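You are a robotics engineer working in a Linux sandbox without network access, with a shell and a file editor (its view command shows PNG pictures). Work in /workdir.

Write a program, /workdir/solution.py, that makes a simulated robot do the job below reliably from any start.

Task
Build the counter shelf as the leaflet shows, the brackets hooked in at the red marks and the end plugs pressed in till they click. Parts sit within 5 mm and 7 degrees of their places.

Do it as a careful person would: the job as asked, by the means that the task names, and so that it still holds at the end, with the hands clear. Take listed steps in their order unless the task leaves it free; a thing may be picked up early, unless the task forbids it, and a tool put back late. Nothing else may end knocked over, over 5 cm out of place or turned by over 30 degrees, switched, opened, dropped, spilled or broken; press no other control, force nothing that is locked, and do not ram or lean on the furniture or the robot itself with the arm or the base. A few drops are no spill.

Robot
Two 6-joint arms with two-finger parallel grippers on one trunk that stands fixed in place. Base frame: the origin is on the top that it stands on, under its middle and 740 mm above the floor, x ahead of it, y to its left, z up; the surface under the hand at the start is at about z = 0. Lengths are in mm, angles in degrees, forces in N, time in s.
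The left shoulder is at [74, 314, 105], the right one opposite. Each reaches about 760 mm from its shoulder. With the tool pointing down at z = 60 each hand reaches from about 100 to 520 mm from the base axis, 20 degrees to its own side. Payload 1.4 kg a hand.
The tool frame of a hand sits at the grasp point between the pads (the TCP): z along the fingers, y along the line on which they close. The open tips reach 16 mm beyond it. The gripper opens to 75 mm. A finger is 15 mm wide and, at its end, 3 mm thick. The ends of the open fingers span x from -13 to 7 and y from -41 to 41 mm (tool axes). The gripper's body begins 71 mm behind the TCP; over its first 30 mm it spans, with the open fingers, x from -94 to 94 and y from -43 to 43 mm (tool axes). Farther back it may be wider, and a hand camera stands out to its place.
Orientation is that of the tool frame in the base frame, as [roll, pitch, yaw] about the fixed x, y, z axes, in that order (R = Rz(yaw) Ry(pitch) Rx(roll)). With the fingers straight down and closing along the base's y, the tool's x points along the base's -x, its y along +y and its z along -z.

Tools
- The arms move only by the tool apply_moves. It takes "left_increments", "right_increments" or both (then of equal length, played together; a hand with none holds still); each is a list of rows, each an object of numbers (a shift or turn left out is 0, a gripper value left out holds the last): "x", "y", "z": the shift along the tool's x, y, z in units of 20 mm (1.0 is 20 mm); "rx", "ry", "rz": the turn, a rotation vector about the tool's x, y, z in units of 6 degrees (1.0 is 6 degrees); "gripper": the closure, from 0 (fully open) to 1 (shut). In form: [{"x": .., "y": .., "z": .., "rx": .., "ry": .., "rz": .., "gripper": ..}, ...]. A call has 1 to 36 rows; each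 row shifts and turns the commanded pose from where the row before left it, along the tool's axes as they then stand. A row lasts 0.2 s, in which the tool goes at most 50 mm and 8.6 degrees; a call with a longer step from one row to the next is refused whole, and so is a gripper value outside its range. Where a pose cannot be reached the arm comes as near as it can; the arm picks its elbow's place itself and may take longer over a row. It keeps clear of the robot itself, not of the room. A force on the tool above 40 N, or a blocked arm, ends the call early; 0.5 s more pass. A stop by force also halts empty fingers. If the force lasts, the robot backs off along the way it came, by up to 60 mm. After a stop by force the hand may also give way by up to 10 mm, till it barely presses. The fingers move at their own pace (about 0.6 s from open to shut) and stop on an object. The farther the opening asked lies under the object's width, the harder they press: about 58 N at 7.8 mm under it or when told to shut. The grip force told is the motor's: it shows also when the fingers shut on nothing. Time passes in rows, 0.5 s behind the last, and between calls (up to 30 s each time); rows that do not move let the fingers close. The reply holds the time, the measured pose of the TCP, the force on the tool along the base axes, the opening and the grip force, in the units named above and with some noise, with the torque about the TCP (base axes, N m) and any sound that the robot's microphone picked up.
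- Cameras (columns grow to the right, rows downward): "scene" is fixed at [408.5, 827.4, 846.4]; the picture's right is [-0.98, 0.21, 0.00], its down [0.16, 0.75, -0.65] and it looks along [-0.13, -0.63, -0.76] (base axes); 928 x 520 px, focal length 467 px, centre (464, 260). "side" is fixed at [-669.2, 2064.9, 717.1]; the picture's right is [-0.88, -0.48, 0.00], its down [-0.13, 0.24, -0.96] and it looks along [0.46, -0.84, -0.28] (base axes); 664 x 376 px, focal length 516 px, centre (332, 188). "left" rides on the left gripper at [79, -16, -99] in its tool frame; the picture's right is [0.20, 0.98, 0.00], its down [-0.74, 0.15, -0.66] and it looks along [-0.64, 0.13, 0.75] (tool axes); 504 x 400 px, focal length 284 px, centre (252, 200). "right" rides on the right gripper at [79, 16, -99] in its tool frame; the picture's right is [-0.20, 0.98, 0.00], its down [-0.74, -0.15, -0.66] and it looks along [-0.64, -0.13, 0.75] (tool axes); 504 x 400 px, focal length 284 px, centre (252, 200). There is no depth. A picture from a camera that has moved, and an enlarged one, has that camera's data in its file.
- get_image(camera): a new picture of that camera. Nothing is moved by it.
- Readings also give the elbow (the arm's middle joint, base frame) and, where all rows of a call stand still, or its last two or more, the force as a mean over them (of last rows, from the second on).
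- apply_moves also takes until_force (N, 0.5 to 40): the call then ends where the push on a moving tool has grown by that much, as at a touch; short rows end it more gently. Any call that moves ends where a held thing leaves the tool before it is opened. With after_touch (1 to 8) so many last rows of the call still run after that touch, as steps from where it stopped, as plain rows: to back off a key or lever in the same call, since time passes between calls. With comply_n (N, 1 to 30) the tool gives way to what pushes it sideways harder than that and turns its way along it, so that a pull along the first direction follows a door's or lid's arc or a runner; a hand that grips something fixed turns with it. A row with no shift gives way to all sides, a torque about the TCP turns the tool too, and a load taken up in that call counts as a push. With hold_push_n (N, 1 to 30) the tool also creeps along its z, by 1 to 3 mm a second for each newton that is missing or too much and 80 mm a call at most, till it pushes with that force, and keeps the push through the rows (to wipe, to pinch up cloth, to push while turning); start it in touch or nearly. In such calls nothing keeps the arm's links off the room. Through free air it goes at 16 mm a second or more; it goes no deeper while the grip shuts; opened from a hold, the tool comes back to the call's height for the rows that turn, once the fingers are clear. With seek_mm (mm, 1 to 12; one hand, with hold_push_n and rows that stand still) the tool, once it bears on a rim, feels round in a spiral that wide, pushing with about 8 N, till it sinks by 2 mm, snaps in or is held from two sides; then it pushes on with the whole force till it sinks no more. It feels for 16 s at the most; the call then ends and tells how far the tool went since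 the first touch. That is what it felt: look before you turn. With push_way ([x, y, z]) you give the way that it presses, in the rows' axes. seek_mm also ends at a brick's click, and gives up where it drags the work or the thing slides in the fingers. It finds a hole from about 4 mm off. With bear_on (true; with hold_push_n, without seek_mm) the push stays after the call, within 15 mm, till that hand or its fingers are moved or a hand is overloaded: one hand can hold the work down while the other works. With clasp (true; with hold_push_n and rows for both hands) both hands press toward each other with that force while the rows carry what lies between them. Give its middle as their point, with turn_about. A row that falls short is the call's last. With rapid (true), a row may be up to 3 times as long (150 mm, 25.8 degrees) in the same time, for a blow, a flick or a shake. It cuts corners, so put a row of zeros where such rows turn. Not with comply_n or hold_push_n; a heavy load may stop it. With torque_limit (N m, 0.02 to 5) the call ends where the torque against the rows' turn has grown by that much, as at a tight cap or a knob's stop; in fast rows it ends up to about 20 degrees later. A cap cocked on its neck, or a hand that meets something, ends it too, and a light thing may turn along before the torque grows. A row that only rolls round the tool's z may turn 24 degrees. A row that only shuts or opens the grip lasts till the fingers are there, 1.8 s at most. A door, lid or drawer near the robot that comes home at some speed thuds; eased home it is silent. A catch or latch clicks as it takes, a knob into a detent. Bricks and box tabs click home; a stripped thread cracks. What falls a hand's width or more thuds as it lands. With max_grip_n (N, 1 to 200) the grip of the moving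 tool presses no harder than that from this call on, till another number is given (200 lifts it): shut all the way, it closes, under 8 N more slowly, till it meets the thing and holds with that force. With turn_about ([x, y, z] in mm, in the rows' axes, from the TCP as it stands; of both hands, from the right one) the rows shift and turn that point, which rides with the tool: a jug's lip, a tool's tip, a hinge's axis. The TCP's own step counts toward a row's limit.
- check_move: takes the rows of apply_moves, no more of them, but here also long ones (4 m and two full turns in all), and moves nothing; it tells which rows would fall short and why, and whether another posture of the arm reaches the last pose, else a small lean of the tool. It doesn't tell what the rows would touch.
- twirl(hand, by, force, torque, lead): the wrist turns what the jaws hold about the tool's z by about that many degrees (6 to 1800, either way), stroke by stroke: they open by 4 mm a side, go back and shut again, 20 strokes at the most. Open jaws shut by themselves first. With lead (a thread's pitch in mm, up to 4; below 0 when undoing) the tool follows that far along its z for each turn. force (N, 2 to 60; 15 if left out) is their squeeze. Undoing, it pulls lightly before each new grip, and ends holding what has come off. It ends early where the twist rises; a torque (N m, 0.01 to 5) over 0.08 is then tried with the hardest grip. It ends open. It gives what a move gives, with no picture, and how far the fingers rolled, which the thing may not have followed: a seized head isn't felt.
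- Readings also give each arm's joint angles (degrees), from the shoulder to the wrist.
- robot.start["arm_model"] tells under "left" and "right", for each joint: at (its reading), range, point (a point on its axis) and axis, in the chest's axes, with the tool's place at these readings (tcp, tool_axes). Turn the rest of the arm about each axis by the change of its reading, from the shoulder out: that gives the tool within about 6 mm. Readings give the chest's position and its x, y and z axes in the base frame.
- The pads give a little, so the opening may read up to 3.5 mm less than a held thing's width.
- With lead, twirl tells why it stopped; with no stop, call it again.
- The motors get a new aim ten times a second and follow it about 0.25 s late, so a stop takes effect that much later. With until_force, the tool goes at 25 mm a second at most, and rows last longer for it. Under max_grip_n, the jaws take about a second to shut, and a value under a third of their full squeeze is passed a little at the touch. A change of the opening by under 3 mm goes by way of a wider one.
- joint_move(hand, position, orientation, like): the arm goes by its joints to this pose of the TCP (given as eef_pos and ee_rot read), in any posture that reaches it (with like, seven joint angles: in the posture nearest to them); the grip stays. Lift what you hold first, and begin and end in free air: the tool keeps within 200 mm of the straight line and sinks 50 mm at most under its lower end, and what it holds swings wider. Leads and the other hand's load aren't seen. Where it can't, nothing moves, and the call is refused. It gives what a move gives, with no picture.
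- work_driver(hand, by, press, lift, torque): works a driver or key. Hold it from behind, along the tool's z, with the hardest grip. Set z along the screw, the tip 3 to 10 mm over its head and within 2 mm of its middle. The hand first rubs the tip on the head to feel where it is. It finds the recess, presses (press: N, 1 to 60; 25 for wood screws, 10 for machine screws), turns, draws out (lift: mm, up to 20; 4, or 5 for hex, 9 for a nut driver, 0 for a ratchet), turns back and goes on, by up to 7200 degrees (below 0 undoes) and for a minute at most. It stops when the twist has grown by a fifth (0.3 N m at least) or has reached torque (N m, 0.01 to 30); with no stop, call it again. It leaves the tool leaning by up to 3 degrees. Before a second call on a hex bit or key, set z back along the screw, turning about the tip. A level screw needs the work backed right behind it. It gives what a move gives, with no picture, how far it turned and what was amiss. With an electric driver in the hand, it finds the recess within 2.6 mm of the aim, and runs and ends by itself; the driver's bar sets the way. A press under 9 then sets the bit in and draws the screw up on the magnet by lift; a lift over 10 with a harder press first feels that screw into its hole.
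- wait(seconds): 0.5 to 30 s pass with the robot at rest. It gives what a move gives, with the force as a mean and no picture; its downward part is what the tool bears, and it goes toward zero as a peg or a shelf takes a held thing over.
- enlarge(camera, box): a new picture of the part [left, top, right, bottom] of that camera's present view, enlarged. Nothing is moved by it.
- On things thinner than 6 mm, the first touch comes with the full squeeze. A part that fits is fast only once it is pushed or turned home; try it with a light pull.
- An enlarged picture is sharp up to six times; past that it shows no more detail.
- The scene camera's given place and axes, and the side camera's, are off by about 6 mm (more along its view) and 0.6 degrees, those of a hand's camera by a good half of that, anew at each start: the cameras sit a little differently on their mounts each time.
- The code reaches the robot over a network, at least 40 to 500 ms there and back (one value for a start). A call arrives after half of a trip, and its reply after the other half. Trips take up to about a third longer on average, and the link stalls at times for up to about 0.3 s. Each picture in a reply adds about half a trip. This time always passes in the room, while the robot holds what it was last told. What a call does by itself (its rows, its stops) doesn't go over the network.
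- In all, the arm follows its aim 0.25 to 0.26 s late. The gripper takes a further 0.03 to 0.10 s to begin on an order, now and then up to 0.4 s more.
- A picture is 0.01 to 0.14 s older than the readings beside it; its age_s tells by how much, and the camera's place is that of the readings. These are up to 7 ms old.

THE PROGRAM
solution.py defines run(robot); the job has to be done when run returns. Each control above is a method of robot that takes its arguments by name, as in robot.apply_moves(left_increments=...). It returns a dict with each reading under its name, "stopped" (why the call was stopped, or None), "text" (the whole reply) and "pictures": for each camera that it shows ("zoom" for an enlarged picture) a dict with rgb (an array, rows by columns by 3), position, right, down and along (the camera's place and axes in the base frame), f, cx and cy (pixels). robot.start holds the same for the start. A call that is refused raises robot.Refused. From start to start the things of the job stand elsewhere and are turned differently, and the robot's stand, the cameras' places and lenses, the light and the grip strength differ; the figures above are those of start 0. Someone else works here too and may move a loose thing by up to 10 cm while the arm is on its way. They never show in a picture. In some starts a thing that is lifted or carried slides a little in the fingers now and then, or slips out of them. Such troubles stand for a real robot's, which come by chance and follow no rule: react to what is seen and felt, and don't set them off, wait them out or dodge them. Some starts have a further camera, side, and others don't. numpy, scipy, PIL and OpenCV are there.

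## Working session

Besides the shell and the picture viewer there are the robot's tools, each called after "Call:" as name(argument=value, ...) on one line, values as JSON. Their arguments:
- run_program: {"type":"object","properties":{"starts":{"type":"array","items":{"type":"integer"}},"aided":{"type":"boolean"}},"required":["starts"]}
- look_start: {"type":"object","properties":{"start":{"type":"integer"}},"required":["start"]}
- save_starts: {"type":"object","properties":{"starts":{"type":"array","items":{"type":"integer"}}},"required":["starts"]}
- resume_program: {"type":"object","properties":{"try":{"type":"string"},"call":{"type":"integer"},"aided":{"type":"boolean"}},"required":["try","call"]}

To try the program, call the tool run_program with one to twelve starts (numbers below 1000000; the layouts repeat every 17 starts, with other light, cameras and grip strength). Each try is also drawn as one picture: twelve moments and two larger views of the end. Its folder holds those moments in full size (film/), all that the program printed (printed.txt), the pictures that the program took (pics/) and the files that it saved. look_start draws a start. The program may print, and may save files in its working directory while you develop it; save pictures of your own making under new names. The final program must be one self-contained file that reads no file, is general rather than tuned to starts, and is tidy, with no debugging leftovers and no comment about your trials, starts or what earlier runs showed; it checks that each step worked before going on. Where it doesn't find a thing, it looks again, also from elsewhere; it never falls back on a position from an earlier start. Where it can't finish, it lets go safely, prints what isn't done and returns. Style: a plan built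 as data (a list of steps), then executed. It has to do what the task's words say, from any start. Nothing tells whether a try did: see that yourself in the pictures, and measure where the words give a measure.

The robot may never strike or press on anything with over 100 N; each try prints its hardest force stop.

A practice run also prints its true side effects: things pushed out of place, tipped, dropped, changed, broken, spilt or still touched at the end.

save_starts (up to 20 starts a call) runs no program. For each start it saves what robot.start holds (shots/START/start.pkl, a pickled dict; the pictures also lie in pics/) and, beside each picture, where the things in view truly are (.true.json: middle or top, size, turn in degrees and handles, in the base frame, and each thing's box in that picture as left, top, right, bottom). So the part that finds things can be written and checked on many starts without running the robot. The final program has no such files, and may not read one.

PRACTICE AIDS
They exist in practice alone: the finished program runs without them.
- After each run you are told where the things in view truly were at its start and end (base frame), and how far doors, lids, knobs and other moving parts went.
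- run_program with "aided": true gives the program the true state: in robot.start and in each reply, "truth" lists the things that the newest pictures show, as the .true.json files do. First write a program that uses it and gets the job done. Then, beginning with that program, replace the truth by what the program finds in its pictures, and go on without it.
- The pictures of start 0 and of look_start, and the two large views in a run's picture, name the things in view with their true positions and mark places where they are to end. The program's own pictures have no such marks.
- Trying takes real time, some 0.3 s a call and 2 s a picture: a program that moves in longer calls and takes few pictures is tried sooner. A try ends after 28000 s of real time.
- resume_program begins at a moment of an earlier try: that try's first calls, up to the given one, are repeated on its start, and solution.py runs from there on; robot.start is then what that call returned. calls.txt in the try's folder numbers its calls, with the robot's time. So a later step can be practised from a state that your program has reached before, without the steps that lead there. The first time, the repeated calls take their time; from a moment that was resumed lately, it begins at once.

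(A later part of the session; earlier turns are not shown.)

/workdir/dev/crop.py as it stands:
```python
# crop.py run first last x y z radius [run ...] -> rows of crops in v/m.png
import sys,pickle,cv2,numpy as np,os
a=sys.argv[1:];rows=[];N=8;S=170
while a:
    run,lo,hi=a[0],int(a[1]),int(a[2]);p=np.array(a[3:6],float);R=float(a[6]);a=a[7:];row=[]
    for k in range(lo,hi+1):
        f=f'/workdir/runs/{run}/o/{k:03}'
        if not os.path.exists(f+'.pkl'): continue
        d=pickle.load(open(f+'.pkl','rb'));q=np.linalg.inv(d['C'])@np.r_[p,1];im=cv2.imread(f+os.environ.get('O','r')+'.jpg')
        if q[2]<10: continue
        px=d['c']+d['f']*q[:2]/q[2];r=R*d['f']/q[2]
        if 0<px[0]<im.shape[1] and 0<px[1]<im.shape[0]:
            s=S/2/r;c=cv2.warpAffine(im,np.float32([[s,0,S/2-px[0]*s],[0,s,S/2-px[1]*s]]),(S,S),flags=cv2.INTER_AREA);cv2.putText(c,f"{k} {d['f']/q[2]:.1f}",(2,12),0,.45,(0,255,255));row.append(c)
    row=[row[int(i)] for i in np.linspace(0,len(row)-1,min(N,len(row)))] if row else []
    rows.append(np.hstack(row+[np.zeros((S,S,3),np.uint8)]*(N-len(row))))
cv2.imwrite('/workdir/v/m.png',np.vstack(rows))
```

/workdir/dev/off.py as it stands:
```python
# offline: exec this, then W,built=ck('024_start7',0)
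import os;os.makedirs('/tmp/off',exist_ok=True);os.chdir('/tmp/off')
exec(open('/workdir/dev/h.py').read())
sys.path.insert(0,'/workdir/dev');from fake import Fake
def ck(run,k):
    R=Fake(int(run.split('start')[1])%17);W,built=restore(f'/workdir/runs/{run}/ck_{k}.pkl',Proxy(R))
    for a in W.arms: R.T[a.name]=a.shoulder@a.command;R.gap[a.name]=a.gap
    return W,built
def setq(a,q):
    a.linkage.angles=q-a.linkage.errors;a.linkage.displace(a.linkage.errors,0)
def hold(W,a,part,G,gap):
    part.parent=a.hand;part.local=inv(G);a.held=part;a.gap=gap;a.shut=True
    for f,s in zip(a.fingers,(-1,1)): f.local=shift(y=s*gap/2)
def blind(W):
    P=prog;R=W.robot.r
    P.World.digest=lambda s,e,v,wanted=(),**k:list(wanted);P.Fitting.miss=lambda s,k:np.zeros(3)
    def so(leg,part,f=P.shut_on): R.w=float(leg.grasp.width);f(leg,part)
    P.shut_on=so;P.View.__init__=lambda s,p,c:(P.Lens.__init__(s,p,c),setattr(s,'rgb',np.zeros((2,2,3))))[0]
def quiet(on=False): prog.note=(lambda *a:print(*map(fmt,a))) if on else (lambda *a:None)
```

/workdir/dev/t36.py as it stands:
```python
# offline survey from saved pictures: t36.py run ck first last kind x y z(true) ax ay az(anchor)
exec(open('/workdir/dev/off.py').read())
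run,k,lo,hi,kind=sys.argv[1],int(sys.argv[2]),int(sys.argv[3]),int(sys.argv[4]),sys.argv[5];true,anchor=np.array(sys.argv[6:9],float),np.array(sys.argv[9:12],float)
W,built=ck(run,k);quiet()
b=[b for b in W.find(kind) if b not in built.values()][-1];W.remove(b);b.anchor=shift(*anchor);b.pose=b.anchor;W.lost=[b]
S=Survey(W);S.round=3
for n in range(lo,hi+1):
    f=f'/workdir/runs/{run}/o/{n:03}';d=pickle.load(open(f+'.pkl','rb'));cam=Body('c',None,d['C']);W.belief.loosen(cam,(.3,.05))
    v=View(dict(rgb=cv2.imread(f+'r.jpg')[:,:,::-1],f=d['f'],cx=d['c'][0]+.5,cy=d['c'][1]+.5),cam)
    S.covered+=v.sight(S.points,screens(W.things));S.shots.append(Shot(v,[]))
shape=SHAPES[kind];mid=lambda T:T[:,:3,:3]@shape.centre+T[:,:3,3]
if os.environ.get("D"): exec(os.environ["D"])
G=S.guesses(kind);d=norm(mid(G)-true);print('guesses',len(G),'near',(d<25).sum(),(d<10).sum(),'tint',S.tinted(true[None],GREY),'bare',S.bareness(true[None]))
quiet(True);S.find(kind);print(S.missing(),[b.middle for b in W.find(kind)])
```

```bash
cd /workdir && sed -n 1,300p src/d_vision.py
```

```text
# ---------------------------------------------------------------------------
# Seeing: the edges of the shapes are fitted to the edges in the pictures
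# ---------------------------------------------------------------------------

BINS, FAR = 12, 3000
RANDOM = np.random.default_rng(1)


class Body:
    """A frame, with or without a shape, placed in its parent's frame."""

    def __init__(self, name, shape=None, local=None, parent=None):
        self.name, self.shape, self.parent = name, shape, parent
        self.local = np.eye(4) if local is None else local.copy()
        self.centre = shape.centre if shape else np.zeros(3)
        self.origin, self.anchor = self.middle, None    # where it was first seen, and its pose on last leaving a hand
        self.strayed = False                            # whether it has had to be found anew

    @property
    def pose(self):
        return self.local if self.parent is None else self.parent.pose @ self.local

    @pose.setter
    def pose(self, T):
        self.local = T.copy() if self.parent is None else inv(self.parent.pose) @ T

    @property
    def middle(self):
        return apply(self.pose, self.centre)

    @property
    def setting(self):
        return self.local

    def displace(self, setting, twist):
        self.local = setting @ nudged(np.eye(4), twist, self.centre)

    def screws(self):
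        return screws(self.pose @ shift(*self.centre))

    def chain(self):
        return [self] + (self.parent.chain() if self.parent else [])


def camera_pose(picture):
    return frame(picture["position"], picture["along"], picture["down"])


def solids(bodies):
    """The planes of all pieces of these bodies, in the base frame."""
    return np.vstack([np.zeros((0, PLANES, 4))] + [body.shape.planes @ inv(body.pose) for body in bodies])


def screens(bodies):
    """The same, with a bounding ball for each piece."""
    balls = [np.column_stack([apply(b.pose, b.shape.balls[:, :3]), b.shape.balls[:, 3]]) for b in bodies]
    return solids(bodies), np.vstack([np.zeros((0, 4))] + balls)


def first_hit(eye, points, blockers):
    """For each point, how far from the eye the first screen lies on the way to it."""
    planes, balls = blockers
    rays, length = unit(points - eye), norm(points - eye)
    along = (balls[:, :3] - eye) @ rays.T
    near = (norm(balls[:, :3] - eye)[:, None] ** 2 - along ** 2 < balls[:, 3:] ** 2) & (along - balls[:, 3:] < length)
    piece, ray = np.nonzero(near)
    start = (planes[:, :, :3] @ eye + planes[:, :, 3] + 0.05)[piece]
    slope = np.einsum("ijk,ik->ij", planes[piece, :, :3], rays[ray]) + 1e-9
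    enters = np.where(slope < 0, -start / slope, -np.inf).max(1, initial=-np.inf)
    leaves = np.where(slope > 0, -start / slope, np.inf).min(1, initial=np.inf)
    hits = (enters < leaves) & (enters > 0)
    np.minimum.at(length, ray[hits], enters[hits])
    return length


def hidden(eye, points, blockers, slack=0.6):
    return first_hit(eye, points, blockers) < norm(points - eye) - slack


class Lens:
    """How a camera, which is a body, maps the room to a picture."""

    def __init__(self, picture, camera):
        self.camera, self.f = camera, float(picture["f"])
        self.centre = np.array([picture["cx"], picture["cy"]], float) - 0.5
        self.size = np.array(np.shape(picture["rgb"])[1::-1])

    def project(self, points):
        """The pixels and depths of points of the base frame."""
        p = apply(inv(self.camera.pose), points)
        depth = np.maximum(p[..., 2], 1.0)
        return self.centre + self.f * p[..., :2] / depth[..., None], depth

    def shows(self, pixels, border=3):
        return ((pixels > border) & (pixels < self.size - 1 - border)).all(-1)

    def sight(self, points, blockers):
        """How well the points show, from 0 to 1: best from near and from above."""
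        eye, (pixels, depth) = self.camera.pose[:3, 3], self.project(points)
        shown = self.shows(pixels, 12) & ~hidden(eye, points, blockers)
        return shown * np.minimum(1, self.f / depth / 0.8) * unit(eye - points)[:, 2]

    def flow(self, points):
        """How the pixels of points move with a screw (points x 2 x 6)."""
        C = self.camera.pose
        p = apply(inv(C), points)
        depth = np.maximum(p[:, 2], 1)[:, None, None]
        J = C[:3, :3].T @ sway(points)
        return self.f / depth * (J[:, :2] - p[:, :2, None] / depth * J[:, 2:])


class View(Lens):
    """One picture with its edges and colours."""

    def __init__(self, picture, camera):
        super().__init__(picture, camera)
        self.rgb = np.asarray(picture["rgb"], np.uint8)
        rgb = np.float32(self.rgb)
        mix = np.array([[0.33, 0.34, 0.33], [0.5, -0.5, 0], [0.25, 0.25, -0.5]], np.float32)
        smooth = cv2.GaussianBlur(rgb @ mix.T, (0, 0), 0.9)
        self.gx, self.gy = (np.int16(cv2.Sobel(smooth, cv2.CV_32F, k, 1 - k, scale=16)) for k in (1, 0))
        self.noise = max(32.0, float(np.percentile(norm(np.hypot(self.gx[::3, ::3], self.gy[::3, ::3])), 40)))
        self.colour = self._colours(cv2.GaussianBlur(rgb, (0, 0), 1.2))
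        self.claimed = np.zeros(rgb.shape[:2], np.uint8)

    def bare(self, pixels):
        """Which pixels may show an edge of something new."""
        return self.lookup(self.claimed, 0, pixels)[0] == 0

    def claim(self, outline):
        """Sets aside the edges that an outline accounts for."""
        pixels, depths = self.project(apply(outline.body.pose, outline.point))
        for (u, v), depth in zip(np.round(pixels), depths):
            cv2.circle(self.claimed, (int(u), int(v)), int(1.8 + 0.7 * self.f / depth), 1, -1)
        self.__dict__.pop("distance", None)

    @staticmethod
    def _colours(rgb):
        """For each of the four colours, how well each pixel agrees with it (0 to 255)."""
        r, g, b = np.log(rgb + 8).transpose(2, 0, 1)
        red = np.clip((r - g - 0.4) / 0.2, 0, 1) * np.clip((0.45 - (g - b)) / 0.2, 0, 1)
        green = np.clip((g - r - 0.06) / 0.15, 0, 1) * np.clip((g - b - 0.15) / 0.2, 0, 1)
        rest = (1 - red) * (1 - green)
        glare, dark = (rgb[..., 0] - 205) / 30, np.percentile(g[::4, ::4], 90) - g
        wood = rest * np.clip(np.maximum((r - b - 0.15) / 0.2, glare), 0, 1)
        grey = rest * np.clip((np.interp(dark, (0.6, 1, 1.3, 1.7), (0.55, 0.65, 0.65, 0.9)) - abs(r - b)) / 0.2, 0, 1)
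        return np.uint8(255 * np.array([grey, wood, red, green]))

    def distance(self):
        """For each edge direction, each pixel's distance from an edge of that direction, in thirds of a pixel."""
        gx, gy = (cv2.GaussianBlur(np.float32(g), (0, 0), 0.8) for g in (self.gx, self.gy))
        xx, yy, xy = (gx * gx).sum(2), (gy * gy).sum(2), (gx * gy).sum(2)
        angle = 0.5 * np.arctan2(2 * xy, xx - yy)
        size = np.minimum(np.sqrt(xx + yy) * (100 / self.noise), 30000)
        edges = cv2.Canny((size * np.cos(angle)).astype(np.int16), (size * np.sin(angle)).astype(np.int16),
                          220, 400, L2gradient=True) > 0
        _, labels, stats, _ = cv2.connectedComponentsWithStats(edges.astype(np.uint8))
        edges &= (stats[labels, cv2.CC_STAT_AREA] > 6) & (self.claimed == 0)
        rows, columns = np.nonzero(edges)
        turned = angle[rows, columns] * BINS / np.pi
        maps = np.empty((BINS, *edges.shape), np.uint8)
        for k in range(BINS):
            blank = np.ones(edges.shape, np.uint8)
            own = abs((turned - k + BINS / 2) % BINS - BINS / 2) < 1
            blank[rows[own], columns[own]] = 0
            maps[k] = np.minimum(3 * cv2.distanceTransform(blank, cv2.DIST_L2, 3) + 0.5, 255)
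        return maps

    def lookup(self, maps, layer, pixels):
        """The maps' values at the pixels, and which of these lie in the picture."""
        width, height = self.size
        u, v = (pixels[..., 0] + 0.5).astype(np.int32), (pixels[..., 1] + 0.5).astype(np.int32)
        within = (u >= 0) & (u < width) & (v >= 0) & (v < height)
        return maps.ravel().take((layer * height + v) * width + u, mode="clip"), within

    def agreement(self, edges, layer, weight, faces, colour, tint, reach):
        """For many placings: how near edge points lie to edges of their direction, and face points to their colour."""
        distance, within = self.lookup(self.distance, layer, edges)
        score = np.where(within, 1 / (1 + (distance / np.float32(1.8 * reach + 3)) ** 2), np.float32(0.4)) @ weight
        if len(colour):
            value, within = self.lookup(self.colour, colour, faces)
            score += 0.5 * np.where(within, value / np.float32(255), np.float32(0.6)) @ tint / tint.sum()
        return score

    def edges_across(self, pixels, normals, reach):
        """The offsets and strengths of the edges that cross short lines along the normals."""
        steps = np.arange(-reach, reach + 1, dtype=np.float32)
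        along = normals[:, ::-1] * (1, -1)
        gx = gy = 0
        for side in (-1.5, 0, 1.5):
            at = ((pixels + side * along)[:, None] + steps[:, None] * normals[:, None]).astype(np.float32)
            gx = gx + cv2.remap(self.gx, at, None, cv2.INTER_LINEAR) / 3
            gy = gy + cv2.remap(self.gy, at, None, cv2.INTER_LINEAR) / 3
        across = norm(gx * normals[:, None, :1] + gy * normals[:, None, 1:]) / self.noise
        askew = norm(gx * along[:, None, :1] + gy * along[:, None, 1:]) / self.noise
        before, at, after = across[:, :-2], across[:, 1:-1], across[:, 2:]
        peak = (at > before) & (at >= after) & (at > 2) & (askew[:, 1:-1] < 0.8 + 0.35 * at)
        halo = cv2.dilate(across.astype(np.float32), np.ones((1, 9), np.uint8))[:, 1:-1]
        strength = np.where(peak, np.clip((at - 1.5) / 4, 0, 1) * (at / (halo + 1e-6)) ** 1.5, 0)
        offset = steps[1:-1] + 0.5 * (before - after) / np.minimum(before - 2 * at + after, -1e-6)
        best = np.argsort(-strength, 1)[:, :4]
        return np.take_along_axis(offset, best, 1).clip(-reach, reach), np.take_along_axis(strength, best, 1)


class Outline:
    """The edge points and face points of a body that a view should show."""

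    def __init__(self, view, body, blockers, most=260, border=3, fresh=False):
        self.view, self.body = view, body
        shape, T, eye = body.shape, body.pose, view.camera.pose[:3, 3]
        own_eye = apply(inv(T), eye)
        sight = unit(own_eye - shape.point)
        front1, front2 = (sight * shape.n1).sum(1), (sight * shape.n2).sum(1)
        middle = unit(shape.n1 + shape.n2)
        rim = unit(np.cross(shape.way, sight))
        rim *= np.sign((rim * middle).sum(1))[:, None]
        crease = (front1 > 0) & (front2 > 0)
        point = shape.point + shape.bevel[:, None] * (np.where(crease[:, None], middle, rim) - shape.n1 - shape.n2)
        pixels, depth = view.project(apply(T, point))
        seen = view.shows(pixels, border) & (depth > 15) & (view.bare(pixels) if fresh else True) & (np.maximum(front1, front2) > 0.05)
        seen &= (abs((sight * shape.way).sum(1)) < 0.97) & (shape.length * view.f / depth > 5)
        seen &= ~crease | (np.minimum(front1, front2) > 0.05)
        index = np.nonzero(seen & (~crease | shape.creased))[0]
        index = index[~hidden(eye, apply(T, shape.point[index]), blockers)]
        stride = max(1.0, len(index) / most)
        index = index[np.arange(0, len(index) - 0.5, stride).astype(int)]
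        self.index, self.point, self.way, self.crease = index, point[index], shape.way[index], crease[index]
        self.blur = np.hypot(0.15, shape.bevel[index] * np.where(self.crease, 0.5, 0.1))
        scale = view.f / depth[index]
        self.weight = np.minimum(1, SPACING * stride / np.maximum(np.clip(shape.length[index], 6, 25), 8 / scale))
        self.weight *= np.where(self.crease & (shape.bevel[index] > 0), 0.5, 1)
        skin = apply(T, shape.skin)
        index = np.nonzero(((unit(own_eye - shape.skin) * shape.skin_normal).sum(1) > 0.25)
                           & view.shows(view.project(skin)[0], border))[0][:400]
        index = index[~hidden(eye, skin[index], blockers)][:most // 3]
        self.skin, self.colour = shape.skin[index], shape.skin_colour[index]
        self.found = self.strength = None
        self.trust = 1 / (1 + self.weight @ (depth[self.index] / FAR) ** 2)    # far off, many edges share their errors
        self.scale = float(np.median(scale)) if len(scale) else 1.0            # pixels to the mm
        self.near = float(np.clip(self.scale / 2.5, 1, 2.5))

    def lines(self):
        """The edge points in the base frame, their pixels, normals there, and spreads in pixels."""
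        T = self.body.pose
        points = apply(T, self.point)
        pixels, depth = self.view.project(points)
        along = unit(self.view.project(apply(T, self.point + 0.1 * self.way))[0] - pixels)
        return points, pixels, along[:, ::-1] * (1, -1), np.hypot(0.45, self.blur * self.view.f / depth)

    def collect(self, reach):
        _, pixels, normals, _ = self.lines()
        offset, self.strength = self.view.edges_across(pixels, normals, int(reach * self.near))
        self.found = pixels[:, None] + offset[..., None] * normals[:, None]

    def match(self, slack):
        """Each point's offset to its likeliest edges, and how sure that is."""
        points, pixels, normals, spread = self.lines()
        offsets = ((self.found - pixels[:, None]) * normals[:, None]).sum(2)
        spread = np.hypot(spread, slack * self.near)
        odds = self.strength * np.exp(-0.5 * (offsets / (1.5 * spread[:, None])) ** 2)
        total = odds.sum(1)
        return points, normals, (odds * offsets).sum(1) / (total + 1e-9), total / (total + 0.12), spread

    def evidence(self, slack=None):
        """The information on the body's screw against the camera, and the pull of the edges (None: as expected)."""
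        if slack is None:
            (points, _, normals, spread), offset, sure = self.lines(), 0 * self.weight, np.where(self.crease, 0.4, 0.8)
        else:
            points, normals, offset, sure, spread = self.match(slack)
        A = np.einsum("ij,ijk->ik", normals, self.view.flow(points))
        weighted = A.T * (self.trust * sure * self.weight / spread ** 2)
        return weighted @ A, weighted @ offset

    def tints(self, colour):
        """How well the face points agree with a colour."""
        return self.view.lookup(self.view.colour, colour, self.view.project(apply(self.body.pose, self.skin))[0])[0] / 255

    def colour_share(self):
        return float(self.tints(self.colour).mean()) if len(self.skin) else 1.0


def tally(body, views):
    """In some views, each with its screens: how much more of a body's edges and red marks is there than by chance, and how much shows."""
    total = np.zeros(2)
    for outline in (Outline(view, body, hiding, 2000) for view, hiding in views):
        if len(outline.point):
            outline.collect(5)
            red = (outline.tints(RED) - 0.3) @ (outline.colour == RED)
            total += outline.weight @ (outline.match(0.7)[3] - 0.4) + red, outline.weight.sum()
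    return total


def turned_over(body, turns, views):
    """Which of some turns about its own axes best fits a body to some views, and by what lead."""
    totals = [tally(Body(body.name, body.shape, body.pose @ T), views)[0] for T in turns]
    note("turns", np.array(totals))
    return turns[np.argmax(totals)], max(totals) - max(totals[0], 0)
```

```bash
cd /workdir && sed -i 's/N=8;S=170/N=int(os.environ.get("N",8));S=int(os.environ.get("S",170))/' dev/crop.py && N=5 S=260 python3 dev/crop.py 034_start142 612 618 392 -320 21 45 034_start142 619 626 392 -320 21 45 034_start142 627 631 392 -320 21 45
```

```text
(no output)
```

View /workdir/v/m.png

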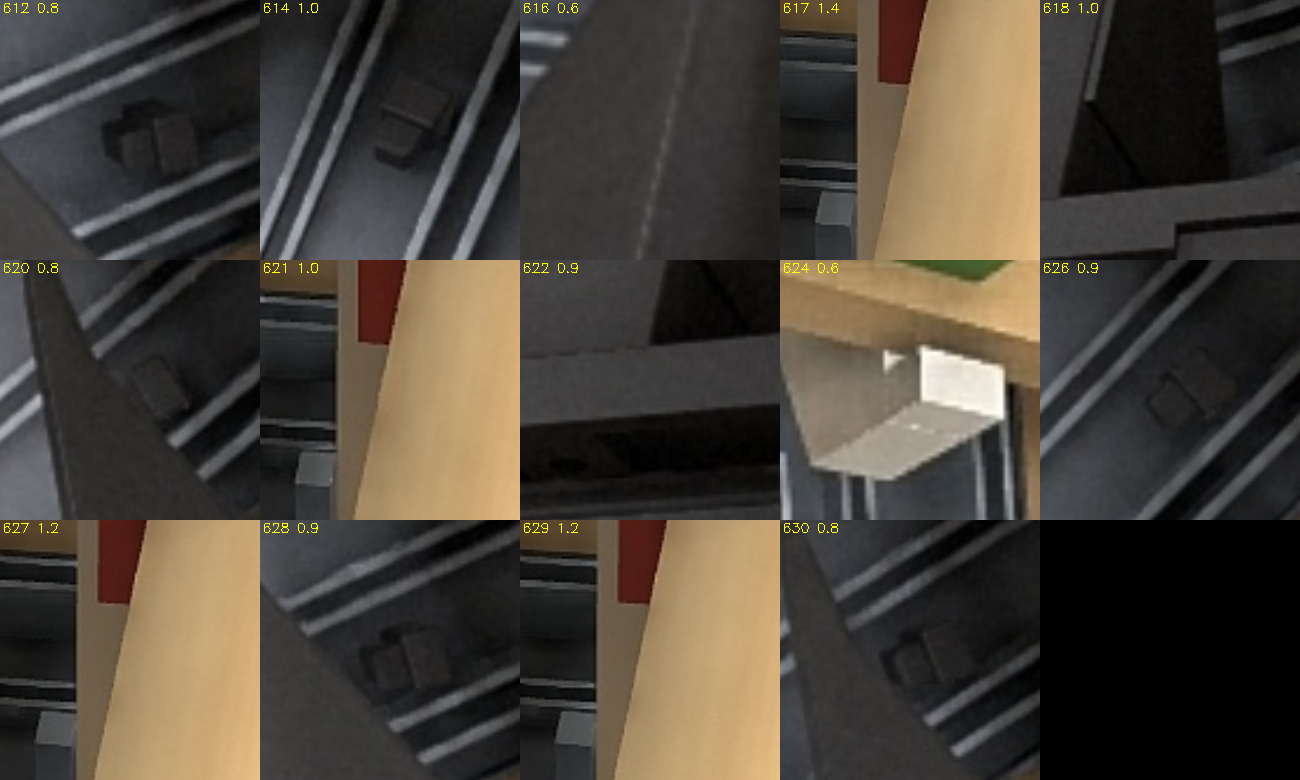

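```bash
cd /workdir && export OMP_NUM_THREADS=1 && D='
S.shots=[S.shots[n-611] for n in (612,614,626,628,630)]
G=S.guesses(kind,true[None]);T,sc=search(S.shots,shape,G,2.8,lambda T,r:0,0.6,3)
print(mid(T),sc,S.oddness(kind,mid(T)));quiet(True)
for t in T[:3]: S.trial(kind,t)
rows=[]
for s in S.shots:
    v=s.view;px,dep=v.project(true);r=40*v.f/dep;k=130/r;M=np.float32([[k,0,130-px[0]*k],[0,k,130-px[1]*k]]);print(v.noise)
    im=np.clip(v.rgb*2.,0,255).astype(np.uint8);e=v.distance.min(0)==0;im2=im.copy();im2[v.claimed>0]=(0,0,120);im2[e]=(255,255,0)
    a=cv2.warpAffine(im,M,(260,260));o=Outline(v,Body("plug",shape,T[0]),screens([]));p=v.project(apply(T[0],o.point))[0]@M[:,:2].T+M[:,2]
    for u in p: cv2.circle(a,tuple(u.astype(int)),1,(0,255,0),-1)
    rows.append(np.vstack([a,cv2.warpAffine(im2,M,(260,260),flags=0)]))
cv2.imwrite("/workdir/v/m.png",np.hstack(rows)[:,:,::-1]);sys.exit()
' python3 dev/t36.py 034_start142 11 611 631 plug 392 -320 21 273 -163 350
```

```text
[[ 388.55 -328.16   28.64]
 [ 391.47 -304.82   24.26]] [0.14 0.03] [0.71 0.57]
try plug [388.8 -327.0 28.5] [-0.1 0.0 1.0] 174.82 0.24 1
try plug [390.6 -304.1 23.9] [0.0 0.9 0.4] 91.50 0.08 0
136.9656982421875
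153.415771484375
132.5858154296875
133.4143829345703
123.58155059814453
```

View /workdir/v/m.png

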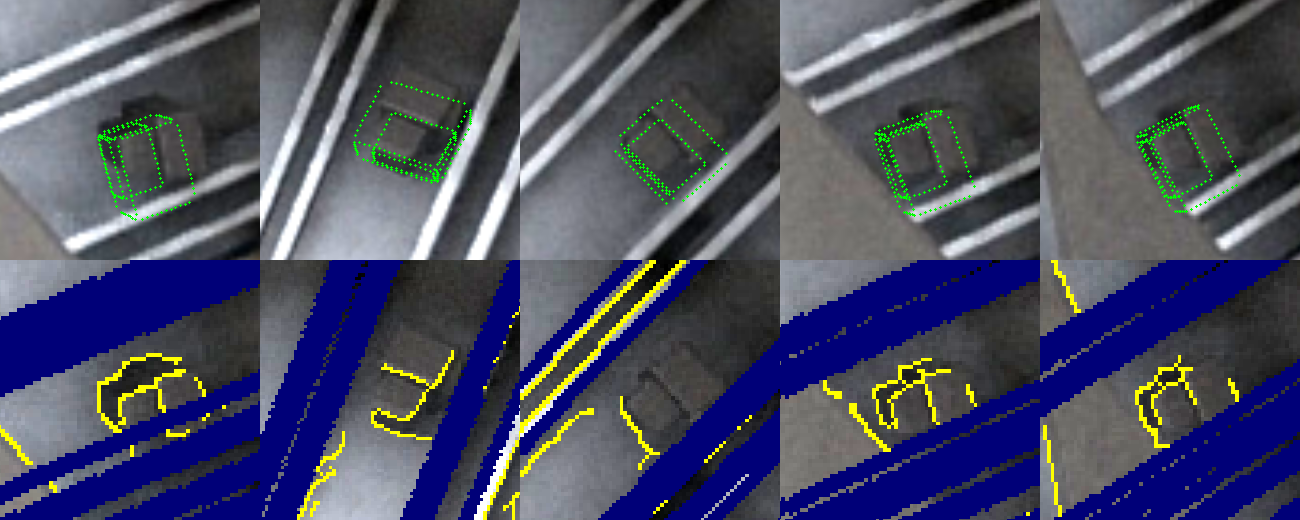

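```bash
cd /workdir && sed -n 60,227p src/g_world.py; grep "=====\|SURVEY\|COMPARE\|why\|drag\|Error\|STOPPED\|SOUND" runs/034_start142/log.txt | cut -c1-150 | tail -24
```

```text
        self.things.remove(body)

    def holder(self, body):
        return next((arm for arm in self.arms if arm.held is body), None)

    def is_built(self, body):
        """Whether it bears another part, or is borne by one."""
        return body.parent in self.things or any(b.parent is body for b in self.things)

    def blockers(self, arm, without=()):
        """All that an arm must keep clear of."""
        things = [b for b in self.things if b is not arm.held]
        links = solids([b for b in arm.other.links if b not in without]) - (0, 0, 0, 10)
        return np.vstack([links, solids([b for b in [self.table, self.room, self.guard, *things, *arm.other.bodies[:4]] if b not in without])])

    def call(self, name, **arguments):
        """Calls the robot and takes in its reply."""
        try:
            reply = getattr(self.robot, name)(**arguments)
        except self.robot.Refused as refusal:
            raise Barred(f"{name} was refused: {refusal}") from refusal
        self.text = reply["text"]
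        for sound in re.findall("snap|click|pop", self.text.partition("heard:")[2]):
            self.clicked = sound != "pop"
        for arm in self.arms if "left_eef_pos" in reply else ():
            before = arm.motors
            arm.read(reply)
            if arm.name + "_increments" in arguments or arm.sweep(arm.motors, before) > 3:
                arm.stirred(before)
            if reply["stopped"]:
                arm.command = arm.reading
            arm.adrift |= bool(reply["stopped"]) or arm.name + " hand out of reach" in self.text
        for arm in self.arms:
            if arm.held and arm.empty():
                part, arm.held = arm.held, None
                part.anchor = part.pose
                self.belief.attach(part, None)
                raise Lost(part)
        return reply

    def send(self, name, aims, **options):
        """A call with rows that command motor angles."""
        commands = {arm: arm.command for arm in aims}
        rows = {arm.name + "_increments": arm.rows(a) for arm, a in aims.items()}
        try:
            return self.call(name, **rows, **options)
        except Barred:
            name = None
            raise
        finally:
            for arm in aims if name != "apply_moves" else ():
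                arm.command = commands[arm]

    def play(self, aims, **options):
        """Commands the motors of one arm or both, row by row."""
        if not all(np.isfinite(a).all() for a in aims.values()):
            raise Barred("out of reach")
        first = 2 + int(max(abs(a[0] - arm.commanded).max() for arm, a in aims.items()) / (7 if options.get("rapid") else 2.5))
        aims = {arm: np.vstack([np.linspace(arm.commanded, a[0], first)[1:-1], a]) for arm, a in aims.items()}
        count = max(len(a) for a in aims.values())
        shares = np.linspace(0, 1, min(count, 30) + 1)[1:]
        self.send("check_move", {arm: a[np.round(shares * (len(a) - 1)).astype(int)] for arm, a in aims.items()})
        if "fall short" in self.text:
            raise Barred(self.text)
        for rows in np.array_split(np.arange(count), (count + 35) // 36):
            stopped = self.send("apply_moves", {arm: a[np.minimum(rows, len(a) - 1)] for arm, a in aims.items()}, **options)["stopped"]
            if stopped:
                raise Failed(stopped)

    def scenery(self, eye):
        """What can hide things from a camera; eye is an arm or the world itself."""
        robot = [b for arm in self.arms for b in arm.bodies if arm is not eye or b is not arm.wrist]
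        return [*self.things, *robot, self.plates]

    def view(self, eye, spot=None, width=None):
        """A new picture, or one enlarged to show a width (mm) around a spot."""
        name = eye.camera.name
        if spot is None:
            return View(self.call("get_image", camera=name)["pictures"][name], eye.camera)
        (pixel,), (depth,) = eye.lens.project([spot])
        size = eye.lens.size * np.clip(width * eye.lens.f / depth / eye.lens.size[1], 0.2, 0.8)
        corner = np.clip(pixel - size / 2, 0, eye.lens.size - size)
        zoom = self.call("enlarge", camera=name, box=[int(v) for v in (*corner, *(corner + size))])
        return View(zoom["pictures"]["zoom"], eye.camera)

    def digest(self, eye, view, wanted=(), wide=False):
        """Fits what is known to a view, with a wider search for wanted things. Gives the things that it bears out."""
        belief, scene = self.belief, self.scenery(eye)
        shown = [b for b in self.things if b.name != "leaflet" and view.shows(view.project(apply(b.pose, b.shape.point[::5]))[0], -30).any()]
        for body in shown:
            belief.loosen(body, (0.06, 0.03))
        doubts = {b: belief.doubt(b, None if b.parent is None else b.parent) for b in shown}
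        known = [b for b in shown if doubts[b] < 2.5 + min(doubts.values())]
        outlines = belief.fit(view, known, scene, wide=wide)
        outlines += [o for body in shown if body not in known for o in belief.fit(view, [body], scene, 0.5, 3, wide=wide and not outlines)]
        seen = {o.body: support([o]) for o in outlines}
        for root in dict.fromkeys(b.chain()[-1] if self.is_built(b) else b for b in wanted):
            group = [b for b in shown if root in b.chain()]
            for size in (3, 8, 20) if root.name in FIXTURES or (root.shape.radius > 100 and self.holder(root)) else (3, 8):
                before = np.mean([seen.get(b, 0) for b in group]) if root in group else 1
                if before < (0.35 if root.name in FIXTURES else 0.75):
                    start = belief.snapshot()
                    self.unsettle(root, size)
                    found = {o.body: support([o]) for o in belief.fit(view, group, scene, 0.55, 12 if root.name in FIXTURES else 3)}
                    if sum(found.values()) / len(group) > before + (0.25 if root.name in FIXTURES else 0.08):
                        note("re-found", root.name, size, before, *found.values())
                        seen.update(found)
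                    else:
                        belief.restore(start)
        return list(seen)

    def unsettle(self, body, size):
        """Allows for a thing having moved by about this many mm."""
        arm = self.holder(body)
        if arm:
            self.belief.loosen(body, size * np.array([1, 0.5, 1, 1.2, 1.2, 1.2] if arm.rough else [1, 0.05, 1, 0.1, 1.2, 0.1]), arm.hand.pose)
        elif body.parent is None:
            tilt = 0.01 if body.name in FIXTURES else 0.2
            self.belief.loosen(body, size * np.array([1, 1, tilt, tilt, tilt, 40 / (20 + body.shape.radius)]), upright_axes(body))
        else:
            self.belief.loosen(body, (0.6 * size, 30 * size / (20 + body.shape.radius)))

    def look(self, eye, wanted=(), spots=(), width=90):
        """Looks with a camera, and closer at some spots. Gives the things that it saw."""
        seen = self.digest(eye, self.view(eye), wanted) if eye is not self or not len(spots) else []
        blockers = screens([b for b in self.scenery(eye) if b not in wanted])
        for spot in spots:
            if eye.lens.shows(eye.lens.project([spot])[0])[0] and not hidden(eye.camera.pose[:3, 3], spot[None], blockers, 25)[0]:
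                unsure = [b for b in wanted if self.holder(b) or not (b in seen or self.is_built(b))]
                unsure = [b for b in unsure if eye is not self or (self.holder(b) and b.shape.radius > 100)]
                seen += self.digest(eye, self.view(eye, spot, width), unsure)
        return seen

    def find_fingers(self, arm):
        """Finds how the hand's camera sits, from where it sees the fingertips."""
        tips = [Body("tip", TIPS[s], shift(y=s * arm.gap / 2), arm.hand) for s in (-1, 1)]
        view = self.view(arm, apply(arm.hand.pose, (-5, 0, 0)), 100)
        return len(self.belief.fit(view, tips, tips, 0.5)) == 2

    def viewpoints(self, arm, targets, span, rise, ghosts=(), count=40):
        """Free postures in which the arm's camera looks at one of the targets; rise favours those from above."""
        found, others = np.zeros((0, 6)), solids([*arm.other.bodies, *ghosts])
        for spare in (15, 10, 5, 0, -6):
            way = unit(RANDOM.standard_normal((6000, 3)) + (0, 0, rise * (0.5 + spare / 30)))
            eyes = targets[RANDOM.integers(len(targets), size=6000)] + way * RANDOM.uniform(span[0], span[1] + 150 - 10 * spare, (6000, 1))
            q = arm.posture(frame(eyes, -way, RANDOM.standard_normal((6000, 3))) @ turn(x=-17) @ inv(arm.camera.local))
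            q = q[(arm.leeway(q) > 3) & (eyes[:, 2] > 60)][:400]
            q = q[arm.room(q, self.blockers(arm), enough=45) > 24 + spare] if len(q) else q
            q = q[arm.room(q, others, enough=65) > 42 + spare] if len(q) else q
            found = np.vstack([found, q])[:count]
            if len(found) > count / 2:
                break
        return found

    def previews(self, arm, q):
        """For each posture, the lens and what would screen its view."""
        lens, others = copy.copy(arm.lens), screens([b for b in self.scenery(arm) if b not in arm.bodies])
        for T in arm.base.pose @ tool_pose(q):
            lens.camera, hand = Body("camera", None, T @ arm.camera.local), arm.hand_at(T, arm.gap)
            yield lens, [np.vstack(pair) for pair in zip(others, screens(hand[:1] + hand[2:]))]

    def lookouts(self, arm, points, worth):
        """Postures from which the arm's camera sees most of some points, with what that is worth, the best first."""
        q = self.viewpoints(arm, points[RANDOM.choice(len(points), 500, p=worth / worth.sum())], (230, 450), 1.8, count=70)
        q = q[arm.height(q, None) > 105] if len(q) else q
        values = np.array([lens.sight(points, hiding) @ worth for lens, hiding in self.previews(arm, q)]) / (1 + arm.sweep(q, arm.q) / 6000)
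        return [(values[k], arm, q[k]) for k in np.argsort(-values)[:3]]

 1346 c1028 ===== upper left bracket 3
 1474 c1125 ===== upper right bracket 0
 1474 c1125 drag left [0.7 0.0 -0.7] [605.4 398.8 5.0] [-0.0 -0.0 -4.0] [-6.8 -14.5 0.0]
 1499 c1137    why Lost ['bracket'] ['fit_part', 'fetch']
 1507 c1145 ===== upper right bracket 1
 1520 c1153 SURVEY rounds 2 missing [] cpu 10.26
 1539 c1157 drag left [0.4 0.2 -0.9] [607.1 399.9 6.8] [0.0 0.0 -4.0] [-15.5 -4.1 0.0]
 1566 c1171    why Lost ['bracket'] ['fit_part', 'fetch']
 1574 c1179 ===== upper right bracket 2
 1589 c1187 SURVEY rounds 2 missing [] cpu 9.50
 1771 c1307 ===== upper board 0
 1913 c1408 ===== upper rail 0
 2021 c1496 ===== left plug 0
 2048 c1513 STOPPED apply_moves stopped in row 14 (right hand): the held thing left the tool; the commanded pose is now the measured one
 2048 c1513    why Lost ['plug'] ['fit_part', 'fetch', 'take', 'put_down', 'approach', 'go', 'play', 'play', 'send', 'call']
 2058 c1523 ===== left plug 1
 2179 c1568 SURVEY rounds 10 missing ['plug'] cpu 96.26
 2277 c1612 STOPPED apply_moves stopped in row 14 (left hand): the held thing left the tool; the commanded pose is now the measured one
 2277 c1612 SOUND heard: thud
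 2277 c1612    why Lost ['plug'] ['fit_part', 'run', 'approach', 'go', 'play', 'play', 'send', 'call']
 2286 c1622 ===== left plug 2
 2300 c1629    why TimeoutError [''] ['<genexpr>', 'do_step', 'do_step', 'complete', 'complete', 'look_from_near', 'send_camera', '<genexpr>', 'send_t
TimeoutError: cap
TimeoutError: cap
```

```bash
cd /workdir && grep -n "class Drags" -A95 src/h_grasps.py
```

```text
301:class Drags:
302-    """Ways to bring a part that lies in a bad place into the open with shut fingertips, set on its top or behind it."""
303-
304-    def __init__(self, world, part):
305-        self.world, self.part = world, part
306-        self.blockers = {arm: world.blockers(arm, [part, *arm.other.bodies]) for arm in world.arms}
307-        things = [b for b in world.things if b is not part]
308-        others = solids([world.room, world.guard, *(arm.links[0] for arm in world.arms), *things])
309-        ways = np.arange(0, 261, 4)[:, None, None] * np.array([turn(z=angle)[:3, 0] for angle in range(0, 360, 5)])
310-        room = clearance(shell(part.shape), shifts(ways + (0, 0, 2.5)) @ part.pose, others, 30.0).reshape(ways.shape[:2])
311-        free = (np.minimum.accumulate(room) > min(room[0, 0], 1) - 1.5) & (norm(ways) > 15)
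312-        outside = world.beyond(apply(part.pose, part.shape.corners) + ways[:, :, None]).max(2)
313-        free &= outside <= max(0, outside[0, 0])
314-        index = cheapest(-room[free] / 120, 50)
315-        self.ways = ways[free][index]
316-        self.ends = shifts(self.ways) @ part.pose
317-        if len(index) and apply(part.pose, part.shape.corners)[:, 2].max() > np.ptp(part.shape.corners, axis=0).min() + 12:
318-            low = [b for b in things if apply(b.pose, b.shape.corners)[:, 2].min() < part.middle[2]]
319-            self.ends = settled(part.shape, self.ends, [b for b in low if b.name != "upright"] + [world.plates])
320-        self.costs = np.minimum([self.pick_cost(T) for T in self.ends], 4) + norm(self.ways) / 800 - room[free][index] / 300
321-
322-    def pick_cost(self, T):
323-        """What it would cost to take the part at a pose."""
324-        holds, costs = holds_on(Body(self.part.name, self.part.shape, T)), []
325-        weakness = 0.7 * (1 - holds.firmness) + norm(rotvec(np.linalg.solve(holds.entry, holds.pose))) / 25
326-        for arm in self.world.arms:
327-            within = (arm.leeway(arm.posture(T @ holds.entry)) > 3) & ((T @ holds.entry)[:, 2, 2] < 0.2)
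328-            index = np.concatenate([cheapest(cost_of(within & (holds.rough == rough)) + 0.2 * weakness, 40) for rough in (False, True)])
329-            if len(index):
330-                tools = Grasp(T @ holds.entry[index], (holds.width + holds.gape)[index])
331-                easy = ease(arm, tools, lift_stations(np.eye(4)), self.blockers[arm])
332-                costs += list(cost_of(easy) + stretch(arm, tools.pose) + weakness[index])
333-        return min(costs, default=np.inf)
334-
335-    def touches(self, way, count=600):
336-        """Poses of the tool that would move the part along a way, the push at each, and what they cost."""
337-        shape, T, ahead = self.part.shape, self.part.pose, unit(way)
338-        points, normals = apply(T, shape.skin), shape.skin_normal @ T[:3, :3].T
339-        levers, behind = points - apply(T, shape.skin.mean(0)), normals @ ahead < -0.65
340-        top = (normals[:, 2] > 0.6) & (normals @ ahead < 0.75) & ~behind
341-        costs = abs(np.cross(levers, ahead)[:, 2]) / 20 + np.where(top, abs(levers @ ahead - 0.3 * (levers @ ahead).max()) / 25 + 0.3, 0)
342-        k = RANDOM.choice(np.concatenate([cheapest(cost_of(kind) + costs, 12) for kind in (top, behind)]), count)
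343-        spots = points[k] - np.outer(behind[k], 11 * ahead + (0, 0, 3))
344-        tools = frame(spots, RANDOM.normal((0, 0, -1), (0.5, 0.5, 0), (count, 3)), RANDOM.standard_normal((count, 3))) @ shift(z=-16)
345-        room = [clearance(self.world.arms[0].hand_balls(0), tools @ shift(z=-back), solids([self.part])) for back in (5, 15, BACK)]
346-        return tools, -4 * normals[k] * top[k, None], costs[k] + cost_of(np.min(room, 0) > 0) + tools[:, 2, 2]
347-
348-    def best(self, below):
349-        """The arm, its tool in the part's frame, its push, the way and the part's pose after it, for the drag that leaves the
350-        cheapest pick; or None."""
351-        for k in cheapest(np.where(self.costs < below, 3 * self.costs, np.inf), 12):
352-            way, (tools, pushes, costs) = self.ways[k], self.touches(self.ways[k])
353-            stations = [(shift(*share * way), 0, back) for share, back in ((0, BACK), (0, 0), (0.33, 0), (0.67, 0), (1, 0), (1, BACK))]
354-            costs = costs + [cost_of(ease(arm, Grasp(tools, 0 * pushes[:, 0]), stations, self.blockers[arm])) + stretch(arm, tools)
355-                             for arm in self.world.arms]
356-            if costs.min() < np.inf:
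357-                side, j = np.unravel_index(costs.argmin(), costs.shape)
358-                return self.world.arms[side], inv(self.part.pose) @ tools[j], pushes[j], way, self.ends[k]
```

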